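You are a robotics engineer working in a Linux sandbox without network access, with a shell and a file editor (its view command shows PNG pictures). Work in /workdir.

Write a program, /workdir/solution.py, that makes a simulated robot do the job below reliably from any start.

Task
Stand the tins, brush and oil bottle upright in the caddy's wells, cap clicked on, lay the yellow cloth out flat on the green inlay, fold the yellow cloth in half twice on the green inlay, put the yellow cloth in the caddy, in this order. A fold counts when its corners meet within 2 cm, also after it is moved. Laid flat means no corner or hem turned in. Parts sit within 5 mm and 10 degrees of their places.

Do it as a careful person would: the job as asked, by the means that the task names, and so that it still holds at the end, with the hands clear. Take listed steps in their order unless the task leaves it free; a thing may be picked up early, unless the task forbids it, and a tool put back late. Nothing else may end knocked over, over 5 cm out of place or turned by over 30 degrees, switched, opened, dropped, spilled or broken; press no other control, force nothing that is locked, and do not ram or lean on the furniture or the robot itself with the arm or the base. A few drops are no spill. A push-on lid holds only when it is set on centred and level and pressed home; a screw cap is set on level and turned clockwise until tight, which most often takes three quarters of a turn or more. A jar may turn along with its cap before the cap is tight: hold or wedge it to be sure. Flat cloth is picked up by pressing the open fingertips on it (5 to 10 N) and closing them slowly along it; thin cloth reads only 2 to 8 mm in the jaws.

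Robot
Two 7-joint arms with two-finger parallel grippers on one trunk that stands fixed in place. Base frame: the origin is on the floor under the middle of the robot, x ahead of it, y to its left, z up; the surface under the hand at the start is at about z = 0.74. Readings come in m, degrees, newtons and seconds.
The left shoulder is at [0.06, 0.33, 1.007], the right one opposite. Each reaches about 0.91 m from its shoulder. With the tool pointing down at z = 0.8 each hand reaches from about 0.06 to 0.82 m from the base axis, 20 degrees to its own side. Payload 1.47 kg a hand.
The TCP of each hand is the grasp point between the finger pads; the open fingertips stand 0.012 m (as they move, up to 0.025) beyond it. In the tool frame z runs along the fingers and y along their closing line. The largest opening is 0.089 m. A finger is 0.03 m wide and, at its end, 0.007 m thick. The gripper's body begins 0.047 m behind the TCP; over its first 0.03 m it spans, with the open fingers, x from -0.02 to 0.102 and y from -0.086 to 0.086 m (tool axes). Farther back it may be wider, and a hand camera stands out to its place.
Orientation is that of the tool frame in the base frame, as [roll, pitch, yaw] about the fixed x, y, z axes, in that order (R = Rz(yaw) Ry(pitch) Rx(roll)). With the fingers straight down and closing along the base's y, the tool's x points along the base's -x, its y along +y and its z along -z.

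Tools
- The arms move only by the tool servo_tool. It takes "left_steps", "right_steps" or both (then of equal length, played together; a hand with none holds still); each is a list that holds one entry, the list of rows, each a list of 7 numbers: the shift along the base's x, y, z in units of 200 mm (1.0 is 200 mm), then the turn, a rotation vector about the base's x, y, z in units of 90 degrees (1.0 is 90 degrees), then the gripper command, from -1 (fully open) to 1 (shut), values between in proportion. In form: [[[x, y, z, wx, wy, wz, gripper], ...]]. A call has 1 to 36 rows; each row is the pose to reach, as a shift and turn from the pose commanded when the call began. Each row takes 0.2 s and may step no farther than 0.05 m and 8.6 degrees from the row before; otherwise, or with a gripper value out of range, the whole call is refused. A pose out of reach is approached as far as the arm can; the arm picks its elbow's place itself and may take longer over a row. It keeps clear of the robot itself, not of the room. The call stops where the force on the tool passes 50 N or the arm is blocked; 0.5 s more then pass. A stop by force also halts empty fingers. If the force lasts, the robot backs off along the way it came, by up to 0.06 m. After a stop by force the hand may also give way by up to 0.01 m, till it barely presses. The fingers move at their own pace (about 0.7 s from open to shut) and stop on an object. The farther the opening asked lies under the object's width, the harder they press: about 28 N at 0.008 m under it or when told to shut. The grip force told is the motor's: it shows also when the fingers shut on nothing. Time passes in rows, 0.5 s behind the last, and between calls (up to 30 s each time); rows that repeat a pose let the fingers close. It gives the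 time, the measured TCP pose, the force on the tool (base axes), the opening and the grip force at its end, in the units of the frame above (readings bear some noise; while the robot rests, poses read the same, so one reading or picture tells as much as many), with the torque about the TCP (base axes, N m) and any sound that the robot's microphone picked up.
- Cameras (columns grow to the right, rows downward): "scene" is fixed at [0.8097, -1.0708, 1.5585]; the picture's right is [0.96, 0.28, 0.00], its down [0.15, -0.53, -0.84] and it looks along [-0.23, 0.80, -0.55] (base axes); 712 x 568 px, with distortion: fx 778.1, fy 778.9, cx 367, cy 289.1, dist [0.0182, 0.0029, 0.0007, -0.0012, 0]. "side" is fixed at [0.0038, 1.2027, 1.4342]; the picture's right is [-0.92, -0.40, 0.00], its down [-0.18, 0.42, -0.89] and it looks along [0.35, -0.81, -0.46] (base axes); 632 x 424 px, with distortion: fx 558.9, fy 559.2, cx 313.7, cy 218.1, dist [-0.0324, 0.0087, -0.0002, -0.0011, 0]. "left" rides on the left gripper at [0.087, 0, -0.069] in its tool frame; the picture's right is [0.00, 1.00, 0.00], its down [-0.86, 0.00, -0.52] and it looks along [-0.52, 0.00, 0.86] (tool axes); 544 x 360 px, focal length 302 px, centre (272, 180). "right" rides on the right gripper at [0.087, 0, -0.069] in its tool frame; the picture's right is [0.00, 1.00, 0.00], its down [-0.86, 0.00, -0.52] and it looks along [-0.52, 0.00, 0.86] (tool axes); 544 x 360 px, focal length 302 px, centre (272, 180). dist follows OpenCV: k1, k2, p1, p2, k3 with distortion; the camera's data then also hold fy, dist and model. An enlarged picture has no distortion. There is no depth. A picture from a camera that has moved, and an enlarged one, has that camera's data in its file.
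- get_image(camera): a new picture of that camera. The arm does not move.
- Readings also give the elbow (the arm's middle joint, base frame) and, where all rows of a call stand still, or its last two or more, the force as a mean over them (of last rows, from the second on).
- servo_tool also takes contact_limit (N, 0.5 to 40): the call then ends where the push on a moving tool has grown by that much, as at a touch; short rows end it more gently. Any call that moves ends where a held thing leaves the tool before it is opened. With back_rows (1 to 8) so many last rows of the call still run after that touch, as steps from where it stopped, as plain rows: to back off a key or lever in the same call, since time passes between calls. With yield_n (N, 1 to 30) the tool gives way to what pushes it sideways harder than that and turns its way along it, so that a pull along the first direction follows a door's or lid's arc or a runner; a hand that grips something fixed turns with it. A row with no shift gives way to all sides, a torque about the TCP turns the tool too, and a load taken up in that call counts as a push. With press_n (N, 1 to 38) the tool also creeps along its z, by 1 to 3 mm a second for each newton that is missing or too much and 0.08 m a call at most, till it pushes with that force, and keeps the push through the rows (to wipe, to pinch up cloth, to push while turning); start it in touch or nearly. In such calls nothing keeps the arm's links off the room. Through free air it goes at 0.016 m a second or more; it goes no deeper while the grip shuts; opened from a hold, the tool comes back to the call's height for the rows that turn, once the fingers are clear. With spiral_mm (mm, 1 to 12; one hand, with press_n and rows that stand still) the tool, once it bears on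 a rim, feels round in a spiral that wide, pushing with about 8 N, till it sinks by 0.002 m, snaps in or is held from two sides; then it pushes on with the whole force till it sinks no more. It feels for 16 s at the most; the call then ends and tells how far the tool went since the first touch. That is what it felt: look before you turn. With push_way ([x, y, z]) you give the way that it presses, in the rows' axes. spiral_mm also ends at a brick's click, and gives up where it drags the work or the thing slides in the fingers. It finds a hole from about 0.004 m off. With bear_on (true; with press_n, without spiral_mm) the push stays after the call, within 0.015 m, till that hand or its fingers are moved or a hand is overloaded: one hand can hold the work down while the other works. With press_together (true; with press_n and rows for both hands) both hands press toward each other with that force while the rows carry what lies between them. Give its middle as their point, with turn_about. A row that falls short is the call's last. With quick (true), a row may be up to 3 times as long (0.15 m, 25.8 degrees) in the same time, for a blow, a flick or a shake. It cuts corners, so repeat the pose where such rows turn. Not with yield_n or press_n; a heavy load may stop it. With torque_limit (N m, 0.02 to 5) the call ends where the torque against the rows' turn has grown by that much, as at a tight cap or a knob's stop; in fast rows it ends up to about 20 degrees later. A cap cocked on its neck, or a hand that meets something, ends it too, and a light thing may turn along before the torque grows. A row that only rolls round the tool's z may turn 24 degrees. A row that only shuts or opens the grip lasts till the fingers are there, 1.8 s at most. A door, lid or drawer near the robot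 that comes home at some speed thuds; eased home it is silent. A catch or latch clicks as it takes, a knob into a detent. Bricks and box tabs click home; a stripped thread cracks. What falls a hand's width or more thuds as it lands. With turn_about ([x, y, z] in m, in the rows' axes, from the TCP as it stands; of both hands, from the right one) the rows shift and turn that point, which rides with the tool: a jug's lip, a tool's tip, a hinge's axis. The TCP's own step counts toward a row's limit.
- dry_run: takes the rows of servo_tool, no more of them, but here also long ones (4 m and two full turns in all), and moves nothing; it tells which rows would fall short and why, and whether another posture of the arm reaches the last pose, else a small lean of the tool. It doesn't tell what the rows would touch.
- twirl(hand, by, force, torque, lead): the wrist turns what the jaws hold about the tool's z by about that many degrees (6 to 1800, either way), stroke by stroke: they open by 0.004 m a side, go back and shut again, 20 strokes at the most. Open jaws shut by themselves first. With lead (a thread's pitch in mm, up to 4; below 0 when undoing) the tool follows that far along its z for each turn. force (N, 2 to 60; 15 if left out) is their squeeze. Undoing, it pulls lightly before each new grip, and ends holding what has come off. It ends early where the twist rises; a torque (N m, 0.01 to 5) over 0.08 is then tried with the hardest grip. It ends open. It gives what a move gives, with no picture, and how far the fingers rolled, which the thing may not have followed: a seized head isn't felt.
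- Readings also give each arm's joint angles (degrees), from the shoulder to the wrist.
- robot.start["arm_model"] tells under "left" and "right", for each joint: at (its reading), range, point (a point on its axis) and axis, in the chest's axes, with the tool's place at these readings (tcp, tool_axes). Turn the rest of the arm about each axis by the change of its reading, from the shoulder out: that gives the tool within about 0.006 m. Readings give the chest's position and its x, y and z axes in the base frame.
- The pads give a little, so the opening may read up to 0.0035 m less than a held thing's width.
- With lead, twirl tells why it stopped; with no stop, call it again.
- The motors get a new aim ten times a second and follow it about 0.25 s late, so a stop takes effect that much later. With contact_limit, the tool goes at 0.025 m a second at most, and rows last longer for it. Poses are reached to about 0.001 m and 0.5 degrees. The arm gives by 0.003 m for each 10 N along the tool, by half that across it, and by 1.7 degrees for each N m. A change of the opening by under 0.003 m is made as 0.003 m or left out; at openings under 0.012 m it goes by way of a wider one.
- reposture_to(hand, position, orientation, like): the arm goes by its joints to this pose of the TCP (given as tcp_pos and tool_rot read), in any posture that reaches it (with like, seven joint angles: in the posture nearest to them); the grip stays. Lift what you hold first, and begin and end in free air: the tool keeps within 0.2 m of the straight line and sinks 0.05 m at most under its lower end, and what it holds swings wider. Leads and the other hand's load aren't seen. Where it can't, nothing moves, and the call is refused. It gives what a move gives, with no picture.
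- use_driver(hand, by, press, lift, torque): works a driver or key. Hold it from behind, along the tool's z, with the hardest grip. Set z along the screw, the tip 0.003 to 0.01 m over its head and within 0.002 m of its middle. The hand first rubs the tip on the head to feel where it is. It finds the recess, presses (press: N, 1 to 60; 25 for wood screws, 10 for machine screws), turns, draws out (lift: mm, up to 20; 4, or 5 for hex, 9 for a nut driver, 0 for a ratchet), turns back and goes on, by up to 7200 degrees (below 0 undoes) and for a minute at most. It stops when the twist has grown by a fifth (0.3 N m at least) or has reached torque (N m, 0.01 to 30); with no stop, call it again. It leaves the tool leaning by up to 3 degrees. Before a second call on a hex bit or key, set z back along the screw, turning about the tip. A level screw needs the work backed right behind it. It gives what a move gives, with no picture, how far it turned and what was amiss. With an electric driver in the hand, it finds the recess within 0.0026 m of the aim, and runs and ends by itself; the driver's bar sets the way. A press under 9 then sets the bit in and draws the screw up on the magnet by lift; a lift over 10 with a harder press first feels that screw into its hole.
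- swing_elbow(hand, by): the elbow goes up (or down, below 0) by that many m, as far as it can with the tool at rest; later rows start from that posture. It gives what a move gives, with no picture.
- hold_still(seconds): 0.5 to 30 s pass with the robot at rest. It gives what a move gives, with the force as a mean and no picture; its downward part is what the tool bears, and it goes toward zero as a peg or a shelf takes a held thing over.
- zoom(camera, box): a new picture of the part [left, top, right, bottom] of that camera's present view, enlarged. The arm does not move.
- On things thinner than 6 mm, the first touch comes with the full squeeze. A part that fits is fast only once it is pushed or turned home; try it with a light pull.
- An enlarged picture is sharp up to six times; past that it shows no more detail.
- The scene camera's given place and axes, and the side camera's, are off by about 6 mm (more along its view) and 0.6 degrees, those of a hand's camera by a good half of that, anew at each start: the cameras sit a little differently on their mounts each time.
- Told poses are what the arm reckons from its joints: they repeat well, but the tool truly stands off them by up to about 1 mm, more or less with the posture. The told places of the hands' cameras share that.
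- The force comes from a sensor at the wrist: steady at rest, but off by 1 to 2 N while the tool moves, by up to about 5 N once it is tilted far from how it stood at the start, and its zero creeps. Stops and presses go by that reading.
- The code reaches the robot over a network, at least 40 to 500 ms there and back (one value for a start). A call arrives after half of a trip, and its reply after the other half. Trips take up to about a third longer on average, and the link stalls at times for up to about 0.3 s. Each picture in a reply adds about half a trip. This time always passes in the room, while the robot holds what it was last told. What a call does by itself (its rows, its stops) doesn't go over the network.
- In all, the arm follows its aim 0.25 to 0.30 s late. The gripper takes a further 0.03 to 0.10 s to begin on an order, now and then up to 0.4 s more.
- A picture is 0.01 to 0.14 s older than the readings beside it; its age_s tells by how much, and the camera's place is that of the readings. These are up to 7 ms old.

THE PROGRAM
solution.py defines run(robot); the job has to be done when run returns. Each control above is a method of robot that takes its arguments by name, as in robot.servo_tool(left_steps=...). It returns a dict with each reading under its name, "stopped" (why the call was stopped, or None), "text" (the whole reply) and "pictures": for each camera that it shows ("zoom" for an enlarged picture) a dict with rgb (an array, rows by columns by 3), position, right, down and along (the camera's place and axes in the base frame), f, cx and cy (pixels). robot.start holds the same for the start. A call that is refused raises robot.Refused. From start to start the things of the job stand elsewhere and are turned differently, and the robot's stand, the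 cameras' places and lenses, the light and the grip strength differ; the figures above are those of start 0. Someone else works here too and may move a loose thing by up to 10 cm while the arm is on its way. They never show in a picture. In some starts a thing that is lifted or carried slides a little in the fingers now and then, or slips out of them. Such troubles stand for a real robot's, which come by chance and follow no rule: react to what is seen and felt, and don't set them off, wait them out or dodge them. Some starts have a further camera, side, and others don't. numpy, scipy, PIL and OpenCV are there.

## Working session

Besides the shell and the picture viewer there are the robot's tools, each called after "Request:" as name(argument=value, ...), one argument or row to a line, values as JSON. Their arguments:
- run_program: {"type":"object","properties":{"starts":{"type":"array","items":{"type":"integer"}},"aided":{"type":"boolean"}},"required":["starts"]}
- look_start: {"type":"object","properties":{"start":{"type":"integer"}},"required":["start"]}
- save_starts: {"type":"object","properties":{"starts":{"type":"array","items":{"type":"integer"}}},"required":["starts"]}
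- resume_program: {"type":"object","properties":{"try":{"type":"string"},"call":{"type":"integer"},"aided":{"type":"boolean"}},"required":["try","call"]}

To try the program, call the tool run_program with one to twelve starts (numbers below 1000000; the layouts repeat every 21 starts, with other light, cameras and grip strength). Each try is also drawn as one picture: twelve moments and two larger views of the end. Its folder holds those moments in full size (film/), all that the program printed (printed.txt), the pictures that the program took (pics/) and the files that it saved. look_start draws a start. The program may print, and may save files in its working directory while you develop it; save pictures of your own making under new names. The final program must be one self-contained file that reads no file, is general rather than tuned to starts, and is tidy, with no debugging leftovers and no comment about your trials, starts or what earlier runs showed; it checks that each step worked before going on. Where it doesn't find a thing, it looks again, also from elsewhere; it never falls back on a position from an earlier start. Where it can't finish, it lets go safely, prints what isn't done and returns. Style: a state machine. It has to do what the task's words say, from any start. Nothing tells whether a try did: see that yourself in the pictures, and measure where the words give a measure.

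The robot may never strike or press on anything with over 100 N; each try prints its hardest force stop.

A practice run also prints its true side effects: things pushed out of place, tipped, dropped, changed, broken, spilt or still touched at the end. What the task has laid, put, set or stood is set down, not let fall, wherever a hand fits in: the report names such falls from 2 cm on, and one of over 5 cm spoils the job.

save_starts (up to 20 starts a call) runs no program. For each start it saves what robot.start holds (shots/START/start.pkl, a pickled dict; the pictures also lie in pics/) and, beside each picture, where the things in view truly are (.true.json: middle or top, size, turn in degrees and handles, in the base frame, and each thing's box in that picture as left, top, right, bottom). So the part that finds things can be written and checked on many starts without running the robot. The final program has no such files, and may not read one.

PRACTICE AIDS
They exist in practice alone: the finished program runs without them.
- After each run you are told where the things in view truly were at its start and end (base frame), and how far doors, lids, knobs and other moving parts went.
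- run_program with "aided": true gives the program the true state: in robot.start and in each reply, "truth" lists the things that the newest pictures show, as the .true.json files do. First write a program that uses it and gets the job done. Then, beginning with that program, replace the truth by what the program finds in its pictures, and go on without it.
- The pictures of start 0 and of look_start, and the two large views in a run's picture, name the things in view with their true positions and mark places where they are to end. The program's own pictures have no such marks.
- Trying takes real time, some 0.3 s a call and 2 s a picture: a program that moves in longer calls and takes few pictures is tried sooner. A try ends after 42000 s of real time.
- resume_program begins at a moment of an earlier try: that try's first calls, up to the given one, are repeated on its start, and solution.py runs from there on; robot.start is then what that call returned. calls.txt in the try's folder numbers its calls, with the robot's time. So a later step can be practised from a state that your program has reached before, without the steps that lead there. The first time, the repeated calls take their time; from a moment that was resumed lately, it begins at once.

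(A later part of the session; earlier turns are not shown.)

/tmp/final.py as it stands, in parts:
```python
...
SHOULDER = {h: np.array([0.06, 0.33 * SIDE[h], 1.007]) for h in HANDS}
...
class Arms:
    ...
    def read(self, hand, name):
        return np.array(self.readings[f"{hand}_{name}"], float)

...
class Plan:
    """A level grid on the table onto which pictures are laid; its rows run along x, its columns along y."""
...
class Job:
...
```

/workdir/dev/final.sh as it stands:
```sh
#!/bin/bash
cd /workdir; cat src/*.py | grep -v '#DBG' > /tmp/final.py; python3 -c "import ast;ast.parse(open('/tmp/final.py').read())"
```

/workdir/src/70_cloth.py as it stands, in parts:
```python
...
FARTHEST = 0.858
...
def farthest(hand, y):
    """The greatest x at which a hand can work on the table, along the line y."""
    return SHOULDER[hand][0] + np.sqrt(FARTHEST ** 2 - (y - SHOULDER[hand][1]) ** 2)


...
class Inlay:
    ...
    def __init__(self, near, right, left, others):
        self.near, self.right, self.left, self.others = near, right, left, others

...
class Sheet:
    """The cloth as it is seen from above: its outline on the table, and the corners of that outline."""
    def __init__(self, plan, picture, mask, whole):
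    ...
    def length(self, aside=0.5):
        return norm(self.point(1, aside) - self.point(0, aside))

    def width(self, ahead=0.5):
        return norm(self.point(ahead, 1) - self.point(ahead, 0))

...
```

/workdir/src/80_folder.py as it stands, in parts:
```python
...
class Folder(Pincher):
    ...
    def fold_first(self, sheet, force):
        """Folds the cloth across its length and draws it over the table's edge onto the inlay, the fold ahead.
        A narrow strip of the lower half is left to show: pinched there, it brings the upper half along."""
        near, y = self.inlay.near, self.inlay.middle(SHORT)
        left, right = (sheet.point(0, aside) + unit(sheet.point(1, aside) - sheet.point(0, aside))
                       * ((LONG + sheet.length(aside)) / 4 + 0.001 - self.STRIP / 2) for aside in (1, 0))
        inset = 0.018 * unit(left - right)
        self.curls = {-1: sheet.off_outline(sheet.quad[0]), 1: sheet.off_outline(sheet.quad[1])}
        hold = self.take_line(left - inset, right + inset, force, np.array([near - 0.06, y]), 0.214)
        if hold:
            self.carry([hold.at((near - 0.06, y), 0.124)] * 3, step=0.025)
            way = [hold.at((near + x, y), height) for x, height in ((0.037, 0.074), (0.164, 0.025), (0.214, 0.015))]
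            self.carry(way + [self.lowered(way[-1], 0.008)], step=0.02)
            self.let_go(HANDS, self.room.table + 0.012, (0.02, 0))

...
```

```bash
cd /workdir; cat src/90_job*
```

```text
# ----------------------------------------------------------------------------
# The job, as a state machine: each state does one step, checks it and names the next state
# ----------------------------------------------------------------------------

class Job:
    SETBACKS, CLOTH_SETBACKS, TAKES, ROUNDS = 14, 40, 16, 80
    PATIENCE = 38000
    SLANTS = ((0, -15, -30), (-15, -30, 0), (15, 0, -30))
    MISFIT = {1: 0.016, 2: 0.015}

    def __init__(self, robot):
        self.arms, self.room = Arms(robot), Room()
        self.scout = Scout(self.arms, Eyes(self.arms), self.room)
        self.stower, self.folder = Stower(self.scout), Folder(self.scout)
        self.setbacks, self.takes, self.tries = (collections.Counter() for _ in range(3))
        self.part = self.held = self.sheet = None
        self.clicked = self.was_flat = self.done = False
        self.folds = self.rounds = self.ledge = 0
        self.unflat = []
        self.began = time.monotonic()

    def run(self):
        state = self.get_ready
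        while state:
            log('=====', state.__name__, self.part and self.part.name, _N[0])  #DBG
            self.tries[state] += 1
            try:
                state = state()
            except (Trouble, ValueError) as trouble:
                state = self.recover(state, trouble)

    def recover(self, state, trouble):
        """Empties the hands and takes the job up again by looking, unless this step has failed too often."""
        print(f"Setback: {trouble}")
        log('TROUBLE', trouble)  #DBG
        self.setbacks.update((self.part, state))
        try:
            for hand in HANDS:
                self.arms.unlock(hand)
            if self.stower.holds():
                self.stower.put_back()
            elif self.stower.route:
                self.stower.let_go()
            elif self.folder.inlay:
                self.folder.bring_back()
            self.arms.part()
        except Trouble as more:
            print(f"Setback: {more}")
        if self.setbacks[self.part] > (self.SETBACKS if self.part else self.CLOTH_SETBACKS):
            return self.finish
        if self.room.caddy is None:
            return self.get_ready
        if self.part:
            return self.search_part
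        return self.look_at_cloth if self.folder.inlay else self.find_inlay

    def get_ready(self):
        self.scout.travel({"left": Scout.PARKED["left"], "right": viewing((0.5, -0.27, self.room.table), 0.48, 90)})
        self.scout.measure_caddy()
        return self.next_part

    # The tins, the brush, the bottle and its cap

    def next_part(self):
        self.part = next((shape for shape in PARTS if shape not in self.room.stowed), None)
        if self.part is None:
            return self.find_inlay
        return self.locate_part if self.part in self.room.places else self.search_part

    def search_part(self):
        self.stower.survey(self.part)
        return self.locate_part

    def locate_part(self):
        if not self.stower.locate(self.part, self.SLANTS[self.setbacks[self.part] % 3]):
            raise Trouble(f"the {self.part.name} or a thing near it is not where it was seen")
        (centre, axis), goal = self.room.places[self.part], self.room.goal(self.part)
        return self.check_part if norm(centre - goal[0]) < 0.004 and axis[2] > 0.98 else self.take_part

    def take_part(self):
        self.takes[self.part] += 1
        if self.takes[self.part] > self.TAKES:
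            return self.finish
        if not self.stower.plan(self.part):
            return self.free_part
        self.held = self.stower.pick(self.part)
        return self.carry_part

    def free_part(self):
        self.stower.nudge(self.part)
        return self.search_part

    def carry_part(self):
        self.stower.carry(self.part)
        self.held = self.stower.regard_held(self.part, self.held)
        return self.put_part

    def put_part(self):
        goal = self.stower.route.goal
        self.stower.put(self.part, self.held, goal)
        return self.locate_part if self.room.caddy.over_tray(goal[0]) else self.check_part

    def check_part(self):
        if not self.stower.is_home(self.part):
            self.scout.measure_caddy()
            if not self.stower.is_home(self.part, (-25, 20)):
                raise Trouble(f"the {self.part.name} does not stand in its place")
        if self.part is CAP and not self.clicked:
            return self.click_cap
        self.room.stowed.append(self.part)
        return self.next_part

    def click_cap(self):
        self.clicked = self.stower.press_cap()
        if not self.clicked:
            raise Trouble("the cap was not heard to click")
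        return self.check_part

    # The cloth

    def find_inlay(self):
        self.scout.park("right")
        self.scout.calibrate_left()
        self.folder.find_inlay()
        return self.look_at_cloth

    def look_at_cloth(self):
        """Checks the last step on the cloth, and goes back as far as is needed if it did not work."""
        sheet = self.sheet = self.folder.look()
        while self.folds and sheet.misfit(self.folds) > self.MISFIT[self.folds]:
            self.folds -= 1
        if self.rounds > self.ROUNDS:
            return self.finish
        if self.folds == 1 and self.tries[self.fold_cloth_again] > 2 or self.tries[self.stow_cloth] > 5:
            self.folds = 0
        if self.folds == 2 and self.room.caddy.over_tray(at(sheet.middle, 0)):
            return self.check_cloth
        if self.folds == 2:
            return self.stow_cloth if self.tries[self.press_cloth] else self.press_cloth
        return self.fold_cloth_again if self.folds == 1 else self.judge_cloth

    def judge_cloth(self):
        """What the unfolded cloth needs to lie flat and square on the inlay."""
        sheet, overhang = self.sheet, self.folder.inlay.overhang(self.sheet.border)
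        laid_out = sheet.area > 0.96 * LONG * SHORT and sheet.length() > sheet.width()
        if not self.tries[self.settle_cloth] and (overhang[0] > 0.018 or laid_out and overhang.max() > 0.002):
            return self.settle_cloth
        self.was_flat &= sheet.area > 0.85 * LONG * SHORT
        if laid_out and overhang.max() < 0.008:
            creased = self.folder.creased
            if sheet.flat:
                self.was_flat, self.unflat = True, []
            prepared = creased["far"] or self.setbacks[self.crease_cloth] > 5
            if prepared and self.was_flat and sheet.foldable and self.tries[self.fold_cloth] < 4:
                return self.square_cloth if abs(sheet.skew) > 0.003 and self.tries[self.square_cloth] < 2 else self.fold_cloth
            if not creased["near"] and max(sheet.shortfalls()[2:4]) < 0.008 and self.tries[self.crease_cloth] < 2:
                return self.crease_cloth
        return self.spread_cloth

    def spread_cloth(self):
        """Lays the cloth out anew: by two corners, by a hem that keeps standing up,
        or by one corner where it lies doubled or gets no more open."""
        if time.monotonic() - self.began > self.PATIENCE:
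            return self.finish
        self.rounds += 1
        self.tries.clear()
        self.unflat.append(self.sheet)
        areas = [sheet.area / (LONG * SHORT) for sheet in self.unflat]
        stuck = len(areas) > 3 and np.ptp(areas[-3:]) < 0.04 and areas[-1] < 0.92
        if stuck or self.sheet.doubled or len(areas) > 10:
            self.unflat = []
            self.folder.shake_out(self.sheet)
        elif sum(sheet.hemmed for sheet in self.unflat[-4:]) == 4 and areas[-1] > areas[-2]:
            self.unflat = []
            self.folder.unhem(self.sheet)
        else:
            self.folder.spread(self.sheet)
        return self.look_at_cloth

    def settle_cloth(self):
        self.folder.settle(self.sheet)
        return self.look_at_cloth

    def crease_cloth(self):
        self.folder.crease(self.sheet)
        return self.look_at_cloth

    def square_cloth(self):
        self.folder.square(self.sheet)
        return self.look_at_cloth

    def pinch_force(self, state):
        """A light press, under which the layers stay together; a firmer one each time that it has not held."""
        self.rounds += self.tries[state] > 1
        return min(3 + 1.5 * self.tries[state], 10)

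    def fold_cloth(self):
        self.folds = 1
        self.folder.fold_first(self.sheet, self.pinch_force(self.fold_cloth) + 1)
        return self.look_at_cloth

    def fold_cloth_again(self):
        self.folds = 2
        self.folder.fold_second(self.sheet, self.pinch_force(self.fold_cloth_again))
        return self.look_at_cloth

    def press_cloth(self):
        self.folder.press_corners(self.sheet)
        return self.look_at_cloth

    def stow_cloth(self):
        self.scout.park("left")
        if not self.scout.caddy_stands(self.folder.view_tray()):
            self.scout.measure_caddy()
            return self.look_at_cloth
        taken = self.folder.stow(self.sheet, self.pinch_force(self.stow_cloth) + 0.5)
        return self.check_cloth if taken else self.look_at_cloth

    def check_cloth(self):
        self.sheet, self.ledge = self.folder.in_tray()
        fits = self.sheet is not None and self.sheet.misfit(2, 0.01) < self.MISFIT[2]
        if fits and self.ledge > 0.009 and self.tries[self.smooth_cloth] < 3:
            return self.smooth_cloth
        self.done = fits and self.ledge < 0.0135
        self.folds = 0
        return self.finish if self.done else self.look_at_cloth

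    def smooth_cloth(self):
        self.folder.smooth(self.sheet, self.ledge, 1.5 + 2.5 * self.tries[self.smooth_cloth])
        return self.check_cloth

    def finish(self):
        """Clears the hands and tells what is left undone."""
        with contextlib.suppress(Trouble):
            self.scout.park(*HANDS)
        undone = [f"the {shape.name} is not in its place" for shape in PARTS if shape not in self.room.stowed]
        undone += ["the cloth is not folded and in the caddy"] * (not self.done)
        print("Not done: " + "; ".join(undone) + "." if undone else "The job is done.")


def run(robot):
    truth0(robot)  #DBG
    Job(robot).run()
```

```bash
cd /workdir; ls -d runs/108* tries/108* */108* 2>/dev/null | head -14; sed -n 1,60p dev/flow.py; python3 dev/flow.py '108*' 2>/dev/null | cut -c1-420 | tail -60
```

```text
runs/108_start46
runs/108_start46
runs/108_start48
runs/108_start48
runs/108_start56
runs/108_start56
runs/108_start58
runs/108_start58
runs/108_start59
runs/108_start59
runs/108_start60
runs/108_start60
runs/108_start62
runs/108_start62
import sys,re,glob,numpy as np
for d in sorted(glob.glob('/workdir/runs/'+sys.argv[1]),key=lambda d:int(d.split('start')[-1])):
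    out=[];state=''
    for l in open(d+'/log.txt'):
        t=l.split()
        if not t: continue
        if t[0]=='=====':
            state=t[1]
            m={'settle_cloth':'s','crease_cloth':'K','smooth_cloth':'m','fold_cloth_again':'G','press_cloth':'i','square_cloth':'q','fold_cloth':'F','stow_cloth':'STOW'}.get(state)
            if m: out.append(m)
        if t[0]=='choose': out.append('c')
        if t[0]=='PINCH' and state=='spread_cloth' and t[1] in('3','4','8','9'): out.append('p' if t[1] in '34' else 'f')
        if t[0]=='TAUT': out.append(f'({float(t[1])*100:.0f})')
        if t[0]=='TROUBLE': out.append('!')
        if t[0]=='UNWIND': out.append('U')
        if t[0]=='SHEET':
            s=f' {t[1][1:]}:{float(t[3])*100:.0f}'
            m=re.search(r'pairs (.*)',l)
            if m:
                p=eval(m.group(1))
                if max(p)<120: s+=f'<<{max(p)}>>'
                elif max(p[:2])<60: s+=f'<{p[0]},{p[1]}>'
            out.append(s)
    print(d.split('start')[-1],''.join(out)[:900])
46 UU!UUU 0:26 1:30 2:30c(33)U 3:43c(26) 4:98c(27) 5:98c(27)U 6:98K 7:97c(26) 8:99q 9:100F 10:51<9,7>G 13:26<<14>>i 14:26<<15>>STOW 15:26<<21>>m 16:26<<20>>m 17:26<<26>>m 18:26<<28>>
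48 U!UUUU 0:18c(31) 1:63c(35) 2:65c(34) 3:64 4:46 5:28c(29) 6:54s 7:55c(29) 8:81c(25) 9:100K 10:99c(27)U 11:101q 12:101F 13:51<4,7>G 16:26<<12>>i 17:26<<12>>STOW 18:26<<17>>m 19:26<<17>>m 20:25<<19>>m 21:25<<15>>
56 !UUU 0:21c(44) 1:48c(26) 2:92c(28)U 3:96c(26) 4:99K 5:96c(26) 6:100q 7:101F 8:52<5,7>GU 11:26<<14>>i 12:26<<13>>STOW 13:26<<25>>m 14:26<<22>>m 15:26<<17>>
58 U 0:21 1:33c(45) 2:42c(25)U 3:93c(27) 4:100K 5:98c(27) 6:100q 7:100q 8:100F 9:51<8,3>G 12:26<<14>>i 13:26<<14>>STOW 14:26<<11>>
59 !UU 0:19c(34) 1:54c(27) 2:28c(28) 3:74c(29) 4:84c(26) 5:83c(27) 6:101s 7:100K 8:99c(26) 9:101F 10:52<18,12>G 13:26<<23>>i 14:26<<20>>STOW 15:25<<19>>
60 UU!UU 0:23c(20) 1:53 2:50c(29) 3:78c(38) 4:92c(26) 5:98K 6:98c(27)U 7:100F 8:51<5,19>G 11:26<<18>>i 12:26<<17>>STOW 13:25<<25>>m 14:25<<25>>m 15:25<<23>>m 16:25<<19>>
62 UU 0:25 1:32c(34) 2:30c(45) 3:53c(27) 4:56c(24) 5:98K 6:97c(27) 7:100q 8:101F 9:51<4,20>G 12:26<<13>>i 13:26<<12>>STOW 14:26<<28>>m 15:26<<29>>m 16:26<<30>>m 17:26<<29>>
63 UUU!U!UU 0:19c(39) 1:45c(48) 2:48c(25)U 3:88c(27) 4:100K 5:99c(26)U 6:98q 7:100F 8:52<9,10>GU 11:26<<19>>i 12:26<<19>>STOW 13:26<<16>>
64 UU!UU 0:22c(29) 1:70c(28) 2:68c(32)UU 3:93c(38)U 4:90c(27)U 5:100K 6:99c(26) 7:100s 8:100q 9:100F 10:52<2,23>G 13:26<<13>>i 14:26<<13>>STOW 15:26<<7>>
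66 U!!U 0:20c(21) 1:31c(33) 2:70c(25) 3:85c(27) 4:100K 5:99c(27) 6:99q 7:98F 8:52<27,15>GU 11:26<<25>>i 12:26<<25>>STOW 13:26<<54>>m 14:26<<49>>m 15:24<<38>>
67 UUUU 0:26 1:28c(45) 2:42c(25) 3:94c(27)UU 4:100KU 5:98c(27) 6:100F 7:51<4,6>G 10:26<<8>>i 11:26<<8>>STOW 12:26<<16>>m 13:26<<16>>m 14:26<<16>>m 15:26<<14>>
68 UU!UU 0:23 1:28c(42) 2:35c(38) 3:43 4:38c(40) 5:51c(34) 6:74c(26)U 7:99K 8:96c(25) 9:99F 10:52<7,4>GU 13:26<<7>>i 14:26<<7>>STOW 15:26<<21>>m 16:26<<20>>m 17:25<<16>>
```

```bash
cd /workdir; cat src/70_cloth*; grep -n "scoop" dev/*.py | cut -c1-200 | head -40
```

```text
# ----------------------------------------------------------------------------
# Seeing the inlay and the cloth
# ----------------------------------------------------------------------------

LONG, SHORT = 0.412, 0.297
FARTHEST = 0.858
Corner = collections.namedtuple("Corner", "tip sides sharp")


def farthest(hand, y):
    """The greatest x at which a hand can work on the table, along the line y."""
    return SHOULDER[hand][0] + np.sqrt(FARTHEST ** 2 - (y - SHOULDER[hand][1]) ** 2)


def cloth_coloured(rgb):
    r, g, b, _ = shares(rgb)
    return (r - b > 0.22) & (r > g) & (r - g < 0.25)


class Inlay:
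    """The green inlay: its corner nearest to the robot's right, and the lane on it that is free of other things."""

    def __init__(self, near, right, left, others):
        self.near, self.right, self.left, self.others = near, right, left, others

    @classmethod
    def find(cls, view, table):
        plan = Plan((0.15, -0.5), (1.1, 0.7), 0.002)
        points = plan.points(table)
        seen = view.sees(points)
        green, yellow = (view.sample(view.colours[name], points) > 0.5 for name in ("green", "yellow"))
        found = pieces(opened(closed(green, 3), 4), 15000)
        if not found:
            return None
        edges = []
        for mask, valid in ((found[0], seen & ~yellow), (found[0].T, (seen & ~yellow).T)):
            first, lines = mask.argmax(0), np.arange(mask.shape[1])
            bordered = (first > 5) & valid[first - 5, lines]
            if bordered.sum() < 40:
                return None
            edges.append(np.percentile(first[bordered], 15) - 1.5)
        near, right = plan.place(edges)
        ahead, aside = points[..., 0] - near, points[..., 1] - right
        lane = (ahead > 0.01) & (ahead < 0.5) & (aside > SHORT) & (aside < 0.6)
        others = opened(lane & seen & ~found[0] & ~closed(yellow, 3), 6)
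        return cls(near, right, points[others][:, 1].min(initial=right + 0.6), points[::6, ::6][others[::6, ::6]] + 0.012 * UP)

    def middle(self, span):
        """The y along which a cloth of this width is laid: well onto the inlay, as far as the right arm reaches."""
        handy = np.sqrt((FARTHEST - 0.015) ** 2 - (self.near + LONG - SHOULDER["right"][0]) ** 2) + SHOULDER["right"][1]
        return min(np.clip(handy, self.right + 0.02, self.right + 0.05) + span / 2, (self.right + self.left) / 2)

    def overhang(self, points):
        """How far points lie beyond the lane's near, right and left border."""
        return np.array([self.near - points[:, 0].min(), self.right - points[:, 1].min(), points[:, 1].max() - self.left])

    def clearance(self, centres, radii):
        return gap_between((centres, radii), (self.others, np.full(len(self.others), 0.026))) if len(self.others) else 1.0


class Sheet:
    """The cloth as it is seen from above: its outline on the table, and the corners of that outline."""

    def __init__(self, plan, picture, mask, whole):
        self.plan, self.picture, self.mask, self.whole = plan, picture, mask, whole
        self.area = mask.sum() * plan.cell ** 2
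        self.middle = plan.place(np.argwhere(mask).mean(0))
        border = ndimage.gaussian_filter1d(plan.place(outline(mask)), 1.5, axis=0, mode="wrap")
        run = np.concatenate([[0], np.cumsum(np.linalg.norm(np.roll(border, -1, 0) - border, axis=1))])
        marks = np.arange(0, run[-1], 0.001)
        self.border = np.stack([np.interp(marks, run[:-1], c, period=run[-1]) for c in border.T], 1)

    @classmethod
    def find(cls, views, plan, level):
        """The largest yellow patch; each picture fills in what those before it do not show."""
        picture, seen = np.zeros((*plan.shape, 3), np.uint8), np.zeros(plan.shape, bool)
        for view in views:
            laid, valid = plan.lay(view, level)
            picture[valid & ~seen] = np.clip(laid * (view.grey.mean() / view.grey), 0, 255)[valid & ~seen]
            seen |= valid
        found = pieces(opened(cloth_coloured(picture) & seen, 1), 0.006 / plan.cell ** 2)
        if not found:
            return None
        mask = ndimage.binary_fill_holes(found[0])
        return cls(plan, picture, mask, not (mask & ~ndimage.binary_erosion(seen, iterations=5)).any())

    def corners(self):
        """The outline's outward bends; `sharp` (0 to 1) tells how much each is like one of the cloth's own."""
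        border, found = self.border, []
        back, on = np.roll(border, 18, 0) - border, np.roll(border, -18, 0) - border
        cosine = (back * on).sum(1) / np.linalg.norm(back, axis=1) / np.linalg.norm(on, axis=1)
        outer = self.plan.value(self.mask, border + (back + on) / 3) > 0.5
        peaks = (cosine == ndimage.maximum_filter1d(cosine, 25, mode="wrap")) & (cosine > -0.88) & outer
        for k in np.flatnonzero(peaks):
            runs = [border[(k + s * np.arange(5, 27)) % len(border)] for s in (-1, 1)]
            sides = np.array([unit(run[11:].mean(0) - run[:11].mean(0)) for run in runs])
            normals = np.array([across(side) for side in sides])
            feet = np.array([run.mean(0) for run in runs])
            tip = np.linalg.lstsq(normals, (normals * feet).sum(1), rcond=None)[0]
            angle = np.degrees(np.arccos(np.clip(sides[0] @ sides[1], -1, 1)))
            blunt = np.linalg.norm(border - tip, axis=1).min()
            sharp = ramp(angle, 120, 100) * ramp(angle, 20, 70) * ramp(blunt, 0.009, 0.004)
            found.append(self.squared(Corner(tip if blunt < 0.004 else border[k], sides, float(sharp))))
        return found

    def squared(self, corner):
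        """A corner of the nearly open cloth that is only rounded off, taken as if it were whole."""
        k = np.argmin(np.linalg.norm(self.quad - corner.tip, axis=1))
        if corner.sharp < 0.8 and self.nearly_open and norm(self.quad[k] - corner.tip) < 0.019:
            return Corner(self.quad[k], np.array([unit(self.quad[(k + s) % 4] - self.quad[k]) for s in (-1, 1)]), 0.8)
        return corner

    def box(self):
        """The corners of the smallest rectangle round the outline: near right, near left, far left, far right."""
        points = cv2.boxPoints(cv2.minAreaRect((1000 * self.border).astype(np.float32))) / 1000
        return np.array(sorted(points, key=lambda p: (225 + 45 - azimuth(p - points.mean(0))) % 360), float)

    def quad(self):
        """Like the box, but with each side laid along the outline."""
        sides = []
        for a, b in zip(self.box, np.roll(self.box, -1, 0)):
            share = (self.border - a) @ (b - a) / norm(b - a) ** 2
            depth = np.abs((self.border - a) @ across(unit(b - a)))
            points = self.border[(np.abs(share - 0.5) < 0.43) & (depth < 0.045)]
            if len(points) < 500 * norm(b - a):
                return self.box
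            fit = cv2.fitLine((1000 * points).astype(np.float32), cv2.DIST_HUBER, 1.5, 0.01, 0.001).ravel()
            sides.append((*across(fit[:2]), across(fit[:2]) @ fit[2:] / 1000))
        return np.array([np.linalg.solve(pair[:, :2], pair[:, 2]) for pair in np.stack([np.roll(sides, 1, 0), sides], 1)])

    def point(self, ahead, aside):
        """A point by its shares of the way from the near side to the far one, and from the right to the left."""
        return np.array([(1 - ahead) * (1 - aside), (1 - ahead) * aside, ahead * aside, ahead * (1 - aside)]) @ self.quad

    def length(self, aside=0.5):
        return norm(self.point(1, aside) - self.point(0, aside))

    def width(self, ahead=0.5):
        return norm(self.point(ahead, 1) - self.point(ahead, 0))

    def off_outline(self, xy):
        return float(np.linalg.norm(self.border - xy, axis=1).min())

    @property
    def nearly_open(self):
        return self.area > max(0.76 * LONG * SHORT, 0.93 * self.length() * self.width())

    def shortfalls(self):
        """How much is missing of the whole cloth's length and width, and at its corners beyond a mere curl."""
        return ([LONG - self.length(aside) for aside in (0.2, 0.8)] + [SHORT - self.width(ahead) for ahead in (0.3, 0.7)]
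                + [self.off_outline(corner) - 0.005 for corner in self.quad])

    @property
    def flat(self):
        return self.area > 0.97 * LONG * SHORT and max(self.shortfalls()) < 0.0105

    @property
    def foldable(self):
        """Whether it is flat but for far corners that stand up, which the first fold draws out again."""
        shortfalls = self.shortfalls()
        return self.area > 0.97 * LONG * SHORT and max(shortfalls[:6]) < 0.0105 and max(shortfalls[6:]) < 0.02

    @property
    def hemmed(self):
        """Whether it lies open but for a narrow hem that is turned in along a long side."""
        return self.area > 0.9 * LONG * SHORT and min(self.shortfalls()[2:4]) > 0.008

    @property
    def skew(self):
        """How far the far side stands to the left of the near one."""
        return (self.point(1, 0.5) - self.point(0, 0.5)) @ unit(self.point(0.5, 1) - self.point(0.5, 0))

    @property
    def doubled(self):
        """Whether it lies folded in even layers, which a pinch at its border would take together."""
        size = sorted((self.length(), self.width()))
        halves = np.array([(LONG / 2, SHORT), (SHORT / 2, LONG), (SHORT / 2, LONG / 2)])
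        return self.area > 0.88 * np.prod(size) and np.abs(halves - size).max(1).min() < 0.025

    @property
    def spine(self):
        """The middle of the twice folded cloth's long side that lies ahead or to the right, and the way from it inward."""
        ends = [(0.5, 0), (0.5, 1)] if self.length() > self.width() else [(1, 0.5), (0, 0.5)]
        return self.point(*ends[0]), unit(self.point(*ends[1]) - self.point(*ends[0]))

    def misfit(self, folds, hidden=0.0):
        """How far apart the corners are after one or two folds, by how much the cloth's size is off what is due.
        So much of its length and width may be hidden."""
        lengths, widths = ([side(share) for share in (0.1, 0.9)] for side in (self.length, self.width))
        if folds == 2 and lengths < widths:
            lengths, widths = widths, lengths
        length, width = LONG / 2 + 0.003, SHORT if folds == 1 else SHORT / 2 + 0.003
        along, aside = (max(0, max(sizes) - due, due - hidden - min(sizes)) for sizes, due in ((lengths, length), (widths, width)))
        return np.hypot(2 * along, folds * aside) + (self.area < 0.93 * (length - hidden) * (width - hidden))

    def left_corner(self, far):
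        """The near or far left corner, with the ways from it along the left side and inward."""
        corner = self.point(far, 1)
        return corner, unit(self.point(1 - far, 1) - corner), unit(self.point(far, 0) - corner)

    def ledge(self, view, level, far):
        """How far the top layer stands back from the left side at a corner; its edge shows as a step in brightness."""
        corner, along, inward = self.left_corner(far)
        light = np.log(view.rgb[..., :2].astype(np.float32).sum(-1) + 1)
        runs, depths, steps = np.arange(0.012, 0.075, 0.001)[:, None], np.arange(0, 0.042, 0.0005), []
        for slope in np.arange(-0.16, 0.09, 0.02):
            points = corner + runs[..., None] * along + (depths + slope * runs)[..., None] * inward
            rise = ndimage.gaussian_filter1d(view.sample(light, np.insert(points, 2, level, axis=-1)), 1.6, axis=1, order=1)
            rise -= ndimage.gaussian_filter1d(np.clip(rise, -0.01, 0.01), 8, axis=1)
            rise = np.percentile(rise, 35, axis=0) * (np.minimum(depths - 0.001, depths + slope * runs.max()) > 0.004)
            steps.append((rise.max(), depths[rise.argmax()]))
        step, depth = max(steps)
        log('   LEDGE', round(200 * step, 2), round(1000 * depth, 1))  #DBG
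        return depth if step > 0.006 else 0.0
dev/m28.py:24:    scoop=[by_finger(at(a+u*x,table+z),u,lam,face,w) for x,z,w in v['path']]
dev/m28.py:27:    if not F.approach({nh:scoop[0],fh:q}): log('RES no approach'); return
dev/m28.py:30:    A.go({nh:scoop[:3]},step=0.025); own('under')
dev/m28.py:31:    for s in scoop[3:]: A.move({nh:[s]},step=0.008); own('up')
dev/m28.py:32:    cl(F,'scooped',0.08,at(a,table))
dev/m29.py:14:                scoop=[by_finger(at(a+u*x,table+z),u,lam,yaw+fs,w) for x,z,w in ((-0.045,0.02,0.075),(-0.04,-0.04,0.075),(-0.006,-0.04,0.075),(-0.002,0.002,0.0))]
dev/m29.py:15:                r=A.call('dry_run',**{nh+'_steps':A.steps(nh,A.rows({nh:scoop},0.1,25)[nh])})['text']
```

```bash
cd /workdir; for d in runs/108_start*; do echo "$d: $(awk '/===== stow_cloth/{f=1} f' $d/log.txt | grep -E 'PINCH|TRAYFIT|LEDGE|SHEET' | sed -E 's/SHEET.*pairs/P/' | tr -s ' ' | tr '\n' '|' | cut -c1-520)"; done; cat dev/lab18.py | head -60
```

```text
runs/108_start46:  PINCH 0.0 [0.0107]| P [21, 14, 8, 2, 21, 14]| LEDGE 4.87 18.0| TRAYFIT 11.3| P [20, 11, 10, 2, 20, 12]| LEDGE 7.36 18.5| TRAYFIT 10.7| P [26, 14, 8, 8, 21, 21]| LEDGE 6.49 9.0| TRAYFIT 3.2| P [28, 14, 9, 9, 22, 20]| LEDGE 10.24 5.5| TRAYFIT 3.7|
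runs/108_start48:  PINCH 0.0 [0.0113]| P [10, 17, 9, 2, 13, 16]| LEDGE 5.21 15.5| TRAYFIT 2.7| P [9, 17, 11, 1, 9, 17]| LEDGE 7.46 17.5| TRAYFIT 6.2| P [5, 18, 18, 1, 4, 19]| LEDGE 13.09 11.0| TRAYFIT 0.0| P [5, 12, 15, 3, 4, 14]|
runs/108_start56:  PINCH 0.0 [0.0113]| P [12, 25, 5, 13, 24, 13]| LEDGE 3.12 20.0| TRAYFIT 8.9| P [7, 22, 4, 14, 20, 9]| LEDGE 5.47 19.0| TRAYFIT 10.9| P [6, 17, 4, 12, 17, 9]| LEDGE 12.98 5.5| TRAYFIT 10.9|
runs/108_start58:  PINCH 0.0 [0.0043]| P [10, 5, 1, 9, 5, 11]| LEDGE 0.17 6.5| TRAYFIT 5.2|
runs/108_start59:  PINCH 0.0 [0.0053]| P [13, 9, 6, 19, 9, 17]| LEDGE 0.29 18.0| TRAYFIT 0.0|
runs/108_start60:  PINCH 0.0 [0.0037]| P [6, 25, 19, 2, 8, 23]| LEDGE 1.29 17.0| TRAYFIT 0.9| P [6, 25, 20, 2, 7, 24]| LEDGE 1.82 17.0| TRAYFIT 2.4| P [4, 22, 19, 1, 4, 23]| LEDGE 1.45 17.0| TRAYFIT 2.2| P [5, 17, 19, 4, 4, 19]| LEDGE 7.93 11.0| TRAYFIT 0.0|
runs/108_start62:  PINCH 0.0 [0.0036]| P [27, 10, 18, 3, 28, 10]| LEDGE 3.21 23.0| TRAYFIT 16.7| P [29, 10, 20, 2, 29, 10]| LEDGE 3.55 24.0| TRAYFIT 20.3| P [30, 16, 15, 4, 27, 19]| LEDGE 4.59 13.0| TRAYFIT 13.3| P [29, 12, 15, 6, 25, 18]| LEDGE 5.48 11.5| TRAYFIT 14.9|
runs/108_start63:  PINCH 0.0 [0.0048]| P [16, 10, 14, 5, 14, 14]| LEDGE 0.34 12.5| TRAYFIT 6.2|
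runs/108_start64:  PINCH 0.0 [0.0043]| P [6, 7, 3, 3, 7, 7]|
runs/108_start66:  PINCH 0.0 [0.003]| P [19, 45, 2, 54, 43, 18]| LEDGE 2.21 36.0| TRAYFIT 37.0| P [19, 37, 5, 49, 37, 21]| LEDGE 7.13 33.0| TRAYFIT 26.8| P [18, 18, 6, 38, 20, 22]|
runs/108_start67:  PINCH 0.0 [0.0099]| P [7, 16, 7, 4, 11, 13]| LEDGE 2.05 14.0| TRAYFIT 9.4| P [6, 16, 7, 5, 11, 12]| LEDGE 2.51 14.5| TRAYFIT 7.4| P [7, 16, 7, 4, 11, 13]| LEDGE 3.49 15.0| TRAYFIT 8.1| P [5, 13, 11, 2, 5, 14]| LEDGE 9.21 12.0| TRAYFIT 5.9|
runs/108_start68:  PINCH 0.0 [0.0103]| P [21, 7, 4, 13, 9, 20]| LEDGE 7.21 21.0| TRAYFIT 5.3| P [19, 8, 3, 13, 8, 20]| LEDGE 10.87 21.5| TRAYFIT 8.8| P [15, 3, 4, 15, 6, 16]|
Job.PATIENCE=2500
Job.MISFIT={1:0.02,2:0.045}
def _chk(self):
    self.sheet,self.ledge=self.folder.in_tray()
    n=self.tries[self.smooth_cloth]
    if self.sheet is not None: log('   TRAYFIT',round(1000*self.sheet.misfit(2,0.01),1))
    if self.sheet is not None and self.ledge>0.009 and n<3: return self.smooth_cloth
    self.done=True
    return self.finish
Job.check_cloth=_chk
def run(robot):
    truth0(robot); J=Job(robot); J.run(); print('rounds',J.rounds,int(time.monotonic()-J.began))
```

```bash
cd /workdir; cp -r src dev/src_ctx18
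python3 - <<'E'
import re
def sub(f,a,b):
    s=open(f).read(); assert s.count(a)==1,(f,a); open(f,'w').write(s.replace(a,b))
sub('src/80_folder.py','A narrow strip of the lower half is left to show: pinched there, it brings the upper half along.','The lower half is left a trifle longer, so that a pinch at the open end takes both layers.')
sub('src/90_job.py','''        if time.monotonic() - self.began > self.PATIENCE:
            return self.finish
        self.rounds += 1
''','''        self.rounds += 1
''')
sub('src/90_job.py','''        if self.rounds > self.ROUNDS:
''','''        if self.rounds > self.ROUNDS or time.monotonic() - self.began > self.PATIENCE:
''')
E
dev/final.sh
python3 - <<'E'
import ast,builtins,collections,re
src=open('/tmp/final.py').read(); t=ast.parse(src)
defined=set(dir(builtins))
for n in ast.walk(t):
    if isinstance(n,(ast.FunctionDef,ast.ClassDef)): defined.add(n.name)
    elif isinstance(n,ast.Name) and isinstance(n.ctx,ast.Store): defined.add(n.id)
    elif isinstance(n,ast.arg): defined.add(n.arg)
    elif isinstance(n,ast.alias): defined.add((n.asname or n.name).split('.')[0])
    elif isinstance(n,ast.ExceptHandler) and n.name: defined.add(n.name)
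print('undefined',{n.id for n in ast.walk(t) if isinstance(n,ast.Name) and n.id not in defined})
words=collections.Counter(re.findall(r'\w+',src))
print('once',[d for d in defined-set(dir(builtins)) if words[d]==1])
attrs={n.attr for n in ast.walk(t) if isinstance(n,ast.Attribute) and isinstance(n.ctx,ast.Store)}
loads={n.attr for n in ast.walk(t) if isinstance(n,ast.Attribute) and isinstance(n.ctx,ast.Load)}
print('attrs never read',attrs-loads)
import symtable
def walk(tb,top):
    for s in tb.get_symbols():
        if s.is_global() and s.is_referenced() and s.get_name() not in top: print('global missing',tb.get_name(),s.get_name())
    for c in tb.get_children(): walk(c,top)
tb=symtable.symtable(src,'f','exec'); top={s.get_name() for s in tb.get_symbols() if s.is_assigned() or s.is_imported() or s.is_namespace()}|set(dir(builtins)); walk(tb,top)
for f in ast.walk(t):
    if isinstance(f,ast.FunctionDef):
        st={n.id for n in ast.walk(f) if isinstance(n,ast.Name) and isinstance(n.ctx,ast.Store)}|{a.arg for a in f.args.args}
        ld={n.id for n in ast.walk(f) if isinstance(n,ast.Name) and isinstance(n.ctx,ast.Load)}
        u=st-ld-{'_','self','cls'}
        if u: print('unused',f.name,u)
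print(len(src.splitlines()),[w for w in ('log','truth','open','pickle','DBG','keep','bare') if words[w]])
E
grep -n -E '\blog\(|truth|open\(|pickle|#' /tmp/final.py | grep -v -- '-----' | cut -c1-170; sed -n 1,40p /tmp/final.py
```

```text
undefined set()
once ['LOOSE', 'farthest']
attrs never read {'picture'}
2544 ['log', 'open']
13:# Geometry of the robot
14:#
15:# A hand pose is the vector [x, y, z, face, lean_x, lean_y, opening]: the TCP,
16:# the azimuth of the camera's side of the hand, the lean of the fingers from
17:# straight down (degrees, toward where they point) and the jaws' opening.
351:# Pictures
561:# Fitting a model's edges to pictures
641:# The tins, the brush, the bottle and its cap: turned shapes with coloured bands
799:# The caddy, and where everything stands
923:            ratio = np.abs(np.log(size / (0.12 * areas[band].sum()) + 1e-9))
950:# Looking about with the hands' cameras
1062:# Planning how a part is taken, carried and put
1065:# A grip's style: the height on the part where the fingers end, their angle from its axis, the camera's side,
1066:# the width between the jaws, whether they take the part by its ends, and how far off the middle of their pads.
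1182:# Finding, taking and putting the parts with the right hand
1447:# Seeing the inlay and the cloth
1593:    def nearly_open(self):
1652:        light = np.log(view.rgb[..., :2].astype(np.float32).sum(-1) + 1)
1665:# Looking at the cloth, pinching it and letting it go
1668:# Where the cloth is pinched, the azimuth along which the jaws had best close, and from how wide.
1669:# With `inward` the fingers have to lean that way, so that they bear on the cloth's very edge.
1942:# Spreading, squaring and folding the cloth, and putting it away
1960:    # Spreading
2110:    # Shifting it with the fingertips
2151:    # Folding
2251:    # Putting it away
2308:# The job, as a state machine: each state does one step, checks it and names the next state
2366:    # The tins, the brush, the bottle and its cap
2423:    # The cloth
import collections
import contextlib
import functools
import itertools
import time

import cv2
import numpy as np
from scipy import ndimage
from scipy.spatial.transform import Rotation

# ----------------------------------------------------------------------------
# Geometry of the robot
#
# A hand pose is the vector [x, y, z, face, lean_x, lean_y, opening]: the TCP,
# the azimuth of the camera's side of the hand, the lean of the fingers from
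# straight down (degrees, toward where they point) and the jaws' opening.
# ----------------------------------------------------------------------------

HANDS = ("left", "right")
SIDE = {"left": 1, "right": -1}
SHOULDER = {h: np.array([0.06, 0.33 * SIDE[h], 1.007]) for h in HANDS}
WIDE = 0.089
PAD = 0.0147
REACH = 0.632
UP = np.array([0.0, 0.0, 1.0])
CAMERA_MOUNT = np.array([0.087, 0.0, -0.069])


class Trouble(Exception):
    """A step did not work out; the state machine decides what comes next."""


def norm(v):
    return float(np.linalg.norm(v))


def unit(v):
    v = np.asarray(v, float)
    return v / (np.linalg.norm(v) + 1e-12)
```

```bash
cd /workdir; grep -n -E 'LOOSE|farthest|FARTHEST|\.picture|Sheet\(|cls\(plan|loose' src/*.py | grep -v DBG | cut -c1-200; grep -n "print(" /tmp/final.py | cut -c1-160
```

```text
src/40_shapes.py:9:LOOSE = (0.01, 0.01, 0.01, 0.2, 0.2, 0.2)
src/65_stower.py:19:        views, doubtful, loose = [], [], [shape for shape in PARTS if shape not in room.stowed]
src/65_stower.py:27:            for shape in list(loose):
src/65_stower.py:32:                    loose.remove(shape)
src/65_stower.py:36:            if wanted not in loose:
src/65_stower.py:81:        """Whether the taller loose parts that the picture shows are still where they were."""
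src/70_cloth.py:8:FARTHEST = 0.858
src/70_cloth.py:12:def farthest(hand, y):
src/70_cloth.py:14:    return SHOULDER[hand][0] + np.sqrt(FARTHEST ** 2 - (y - SHOULDER[hand][1]) ** 2)
src/70_cloth.py:52:        handy = np.sqrt((FARTHEST - 0.015) ** 2 - (self.near + LONG - SHOULDER["right"][0]) ** 2) + SHOULDER["right"][1]
src/70_cloth.py:67:        self.plan, self.picture, self.mask, self.whole = plan, picture, mask, whole
src/70_cloth.py:87:        return cls(plan, picture, mask, not (mask & ~ndimage.binary_erosion(seen, iterations=5)).any())
2339:        print(f"Setback: {trouble}")
2352:            print(f"Setback: {more}")
2540:        print("Not done: " + "; ".join(undone) + "." if undone else "The job is done.")
```

```bash
cd /workdir; sed -n 5,12p src/40_shapes.py
python3 - <<'E'
def sub(f,a,b):
    s=open(f).read(); assert s.count(a)==1,(f,a); open(f,'w').write(s.replace(a,b))
sub('src/40_shapes.py','LOOSE = (0.01, 0.01, 0.01, 0.2, 0.2, 0.2)\n','')
sub('src/70_cloth.py','''def farthest(hand, y):
    """The greatest x at which a hand can work on the table, along the line y."""
    return SHOULDER[hand][0] + np.sqrt(FARTHEST ** 2 - (y - SHOULDER[hand][1]) ** 2)


''','')
sub('src/70_cloth.py','def __init__(self, plan, picture, mask, whole):','def __init__(self, plan, mask, whole):')
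sub('src/70_cloth.py','self.plan, self.picture, self.mask, self.whole = plan, picture, mask, whole','self.plan, self.mask, self.whole = plan, mask, whole')
sub('src/70_cloth.py','return cls(plan, picture, mask, not','return cls(plan, mask, not')
E
dev/final.sh; grep -n -E 'LOOSE|farthest|\.picture|Sheet\(' /tmp/final.py
sed 's/PATIENCE = 38000/PATIENCE = 3800/' /tmp/final.py > solution.py; diff /tmp/final.py solution.py
python3 - <<'E'
import sys; sys.path.insert(0,'/workdir')
import solution as s, numpy as np, glob, json
plan=s.Plan((0,0),(0.6,0.6),0.001)
class V:
    grey=np.ones(3)
class P:
    pass
m=np.zeros(plan.shape,bool); m[100:512,100:397]=True
sh=s.Sheet(plan,m,True); print(sh.length(),sh.width(),sh.flat,len(sh.corners), s.Job.PATIENCE)
E
sed -n 5,12p src/40_shapes.py
```

```text
# ----------------------------------------------------------------------------

Hold = collections.namedtuple("Hold", "width top aslant across")
RESTING = (0.01, 0.01, 0.0002, 0.001, 0.001, 0.25)
LOOSE = (0.01, 0.01, 0.01, 0.2, 0.2, 0.2)


def standing(axis):
2307c2307
<     PATIENCE = 38000
---
>     PATIENCE = 3800
0.41099997237324715 0.29599999263882637 True 4 3800
# ----------------------------------------------------------------------------

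Hold = collections.namedtuple("Hold", "width top aslant across")
RESTING = (0.01, 0.01, 0.0002, 0.001, 0.001, 0.25)


def standing(axis):
    return abs(axis[2]) > 0.7
```

```bash
cd /workdir; grep -n -E '\bHold\b|\bGrasp\b|\bPurchase\b' src/*.py | cut -c1-190
python3 - <<'E'
import ast,collections
t=ast.parse(open('/tmp/final.py').read()); c=collections.Counter()
for n in t.body:
    if isinstance(n,(ast.FunctionDef,ast.ClassDef)): c[n.name]+=1
    if isinstance(n,ast.Assign):
        for x in ast.walk(n.targets[0]):
            if isinstance(x,ast.Name): c[x.id]+=1
print([k for k,v in c.items() if v>1])
E
```

```text
src/40_shapes.py:7:Hold = collections.namedtuple("Hold", "width top aslant across")
src/40_shapes.py:146:                              (43, 24.2, "red"), (44, 23.2, "red"), (44, 0, "red")], Hold(0.047, 0.027, 0.032, 0.022))
src/40_shapes.py:148:                        (44, 19.9, "cream"), (45, 18.9, "cream"), (45, 0, "cream")], Hold(0.039, 0.027, 0.032, 0.022))
src/40_shapes.py:150:                        (81.3, 9.4, "tan"), (87, 8.2, "tan"), (87, 0, "tan")], Hold(0.014, 0.05, 0.051, 0.034))
src/40_shapes.py:153:                              (83.6, 2.1, "yellow"), (83.6, 0, "yellow")], Hold(0.03, 0.031, 0.042, 0.03))
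src/40_shapes.py:155:            Hold(0.018, 0.008, 0.014, 0.011))
src/75_pincher.py:35:class Hold:
src/75_pincher.py:142:            hold = Hold({"left": left, "right": right}, self.room.table)
src/80_folder.py:124:        hold = Hold({h: arms.pose(h) for h in HANDS}, self.room.table)
['Hold']
```

```bash
cd /workdir; sed -i -E 's/\bHold\b/Grasp/g' src/40_shapes.py; dev/final.sh; sed 's/PATIENCE = 38000/PATIENCE = 3800/' /tmp/final.py > solution.py; cp /tmp/final.py dev/final_38000.py; python3 -c "
import solution as s; print([p.name for p in s.PARTS], s.Job.PATIENCE, s.Hold, s.Grasp)"
```

```text
['polish tin', 'wax tin', 'brush', 'oil bottle', 'bottle cap'] 3800 <class 'solution.Hold'> <class 'solution.Grasp'>
```

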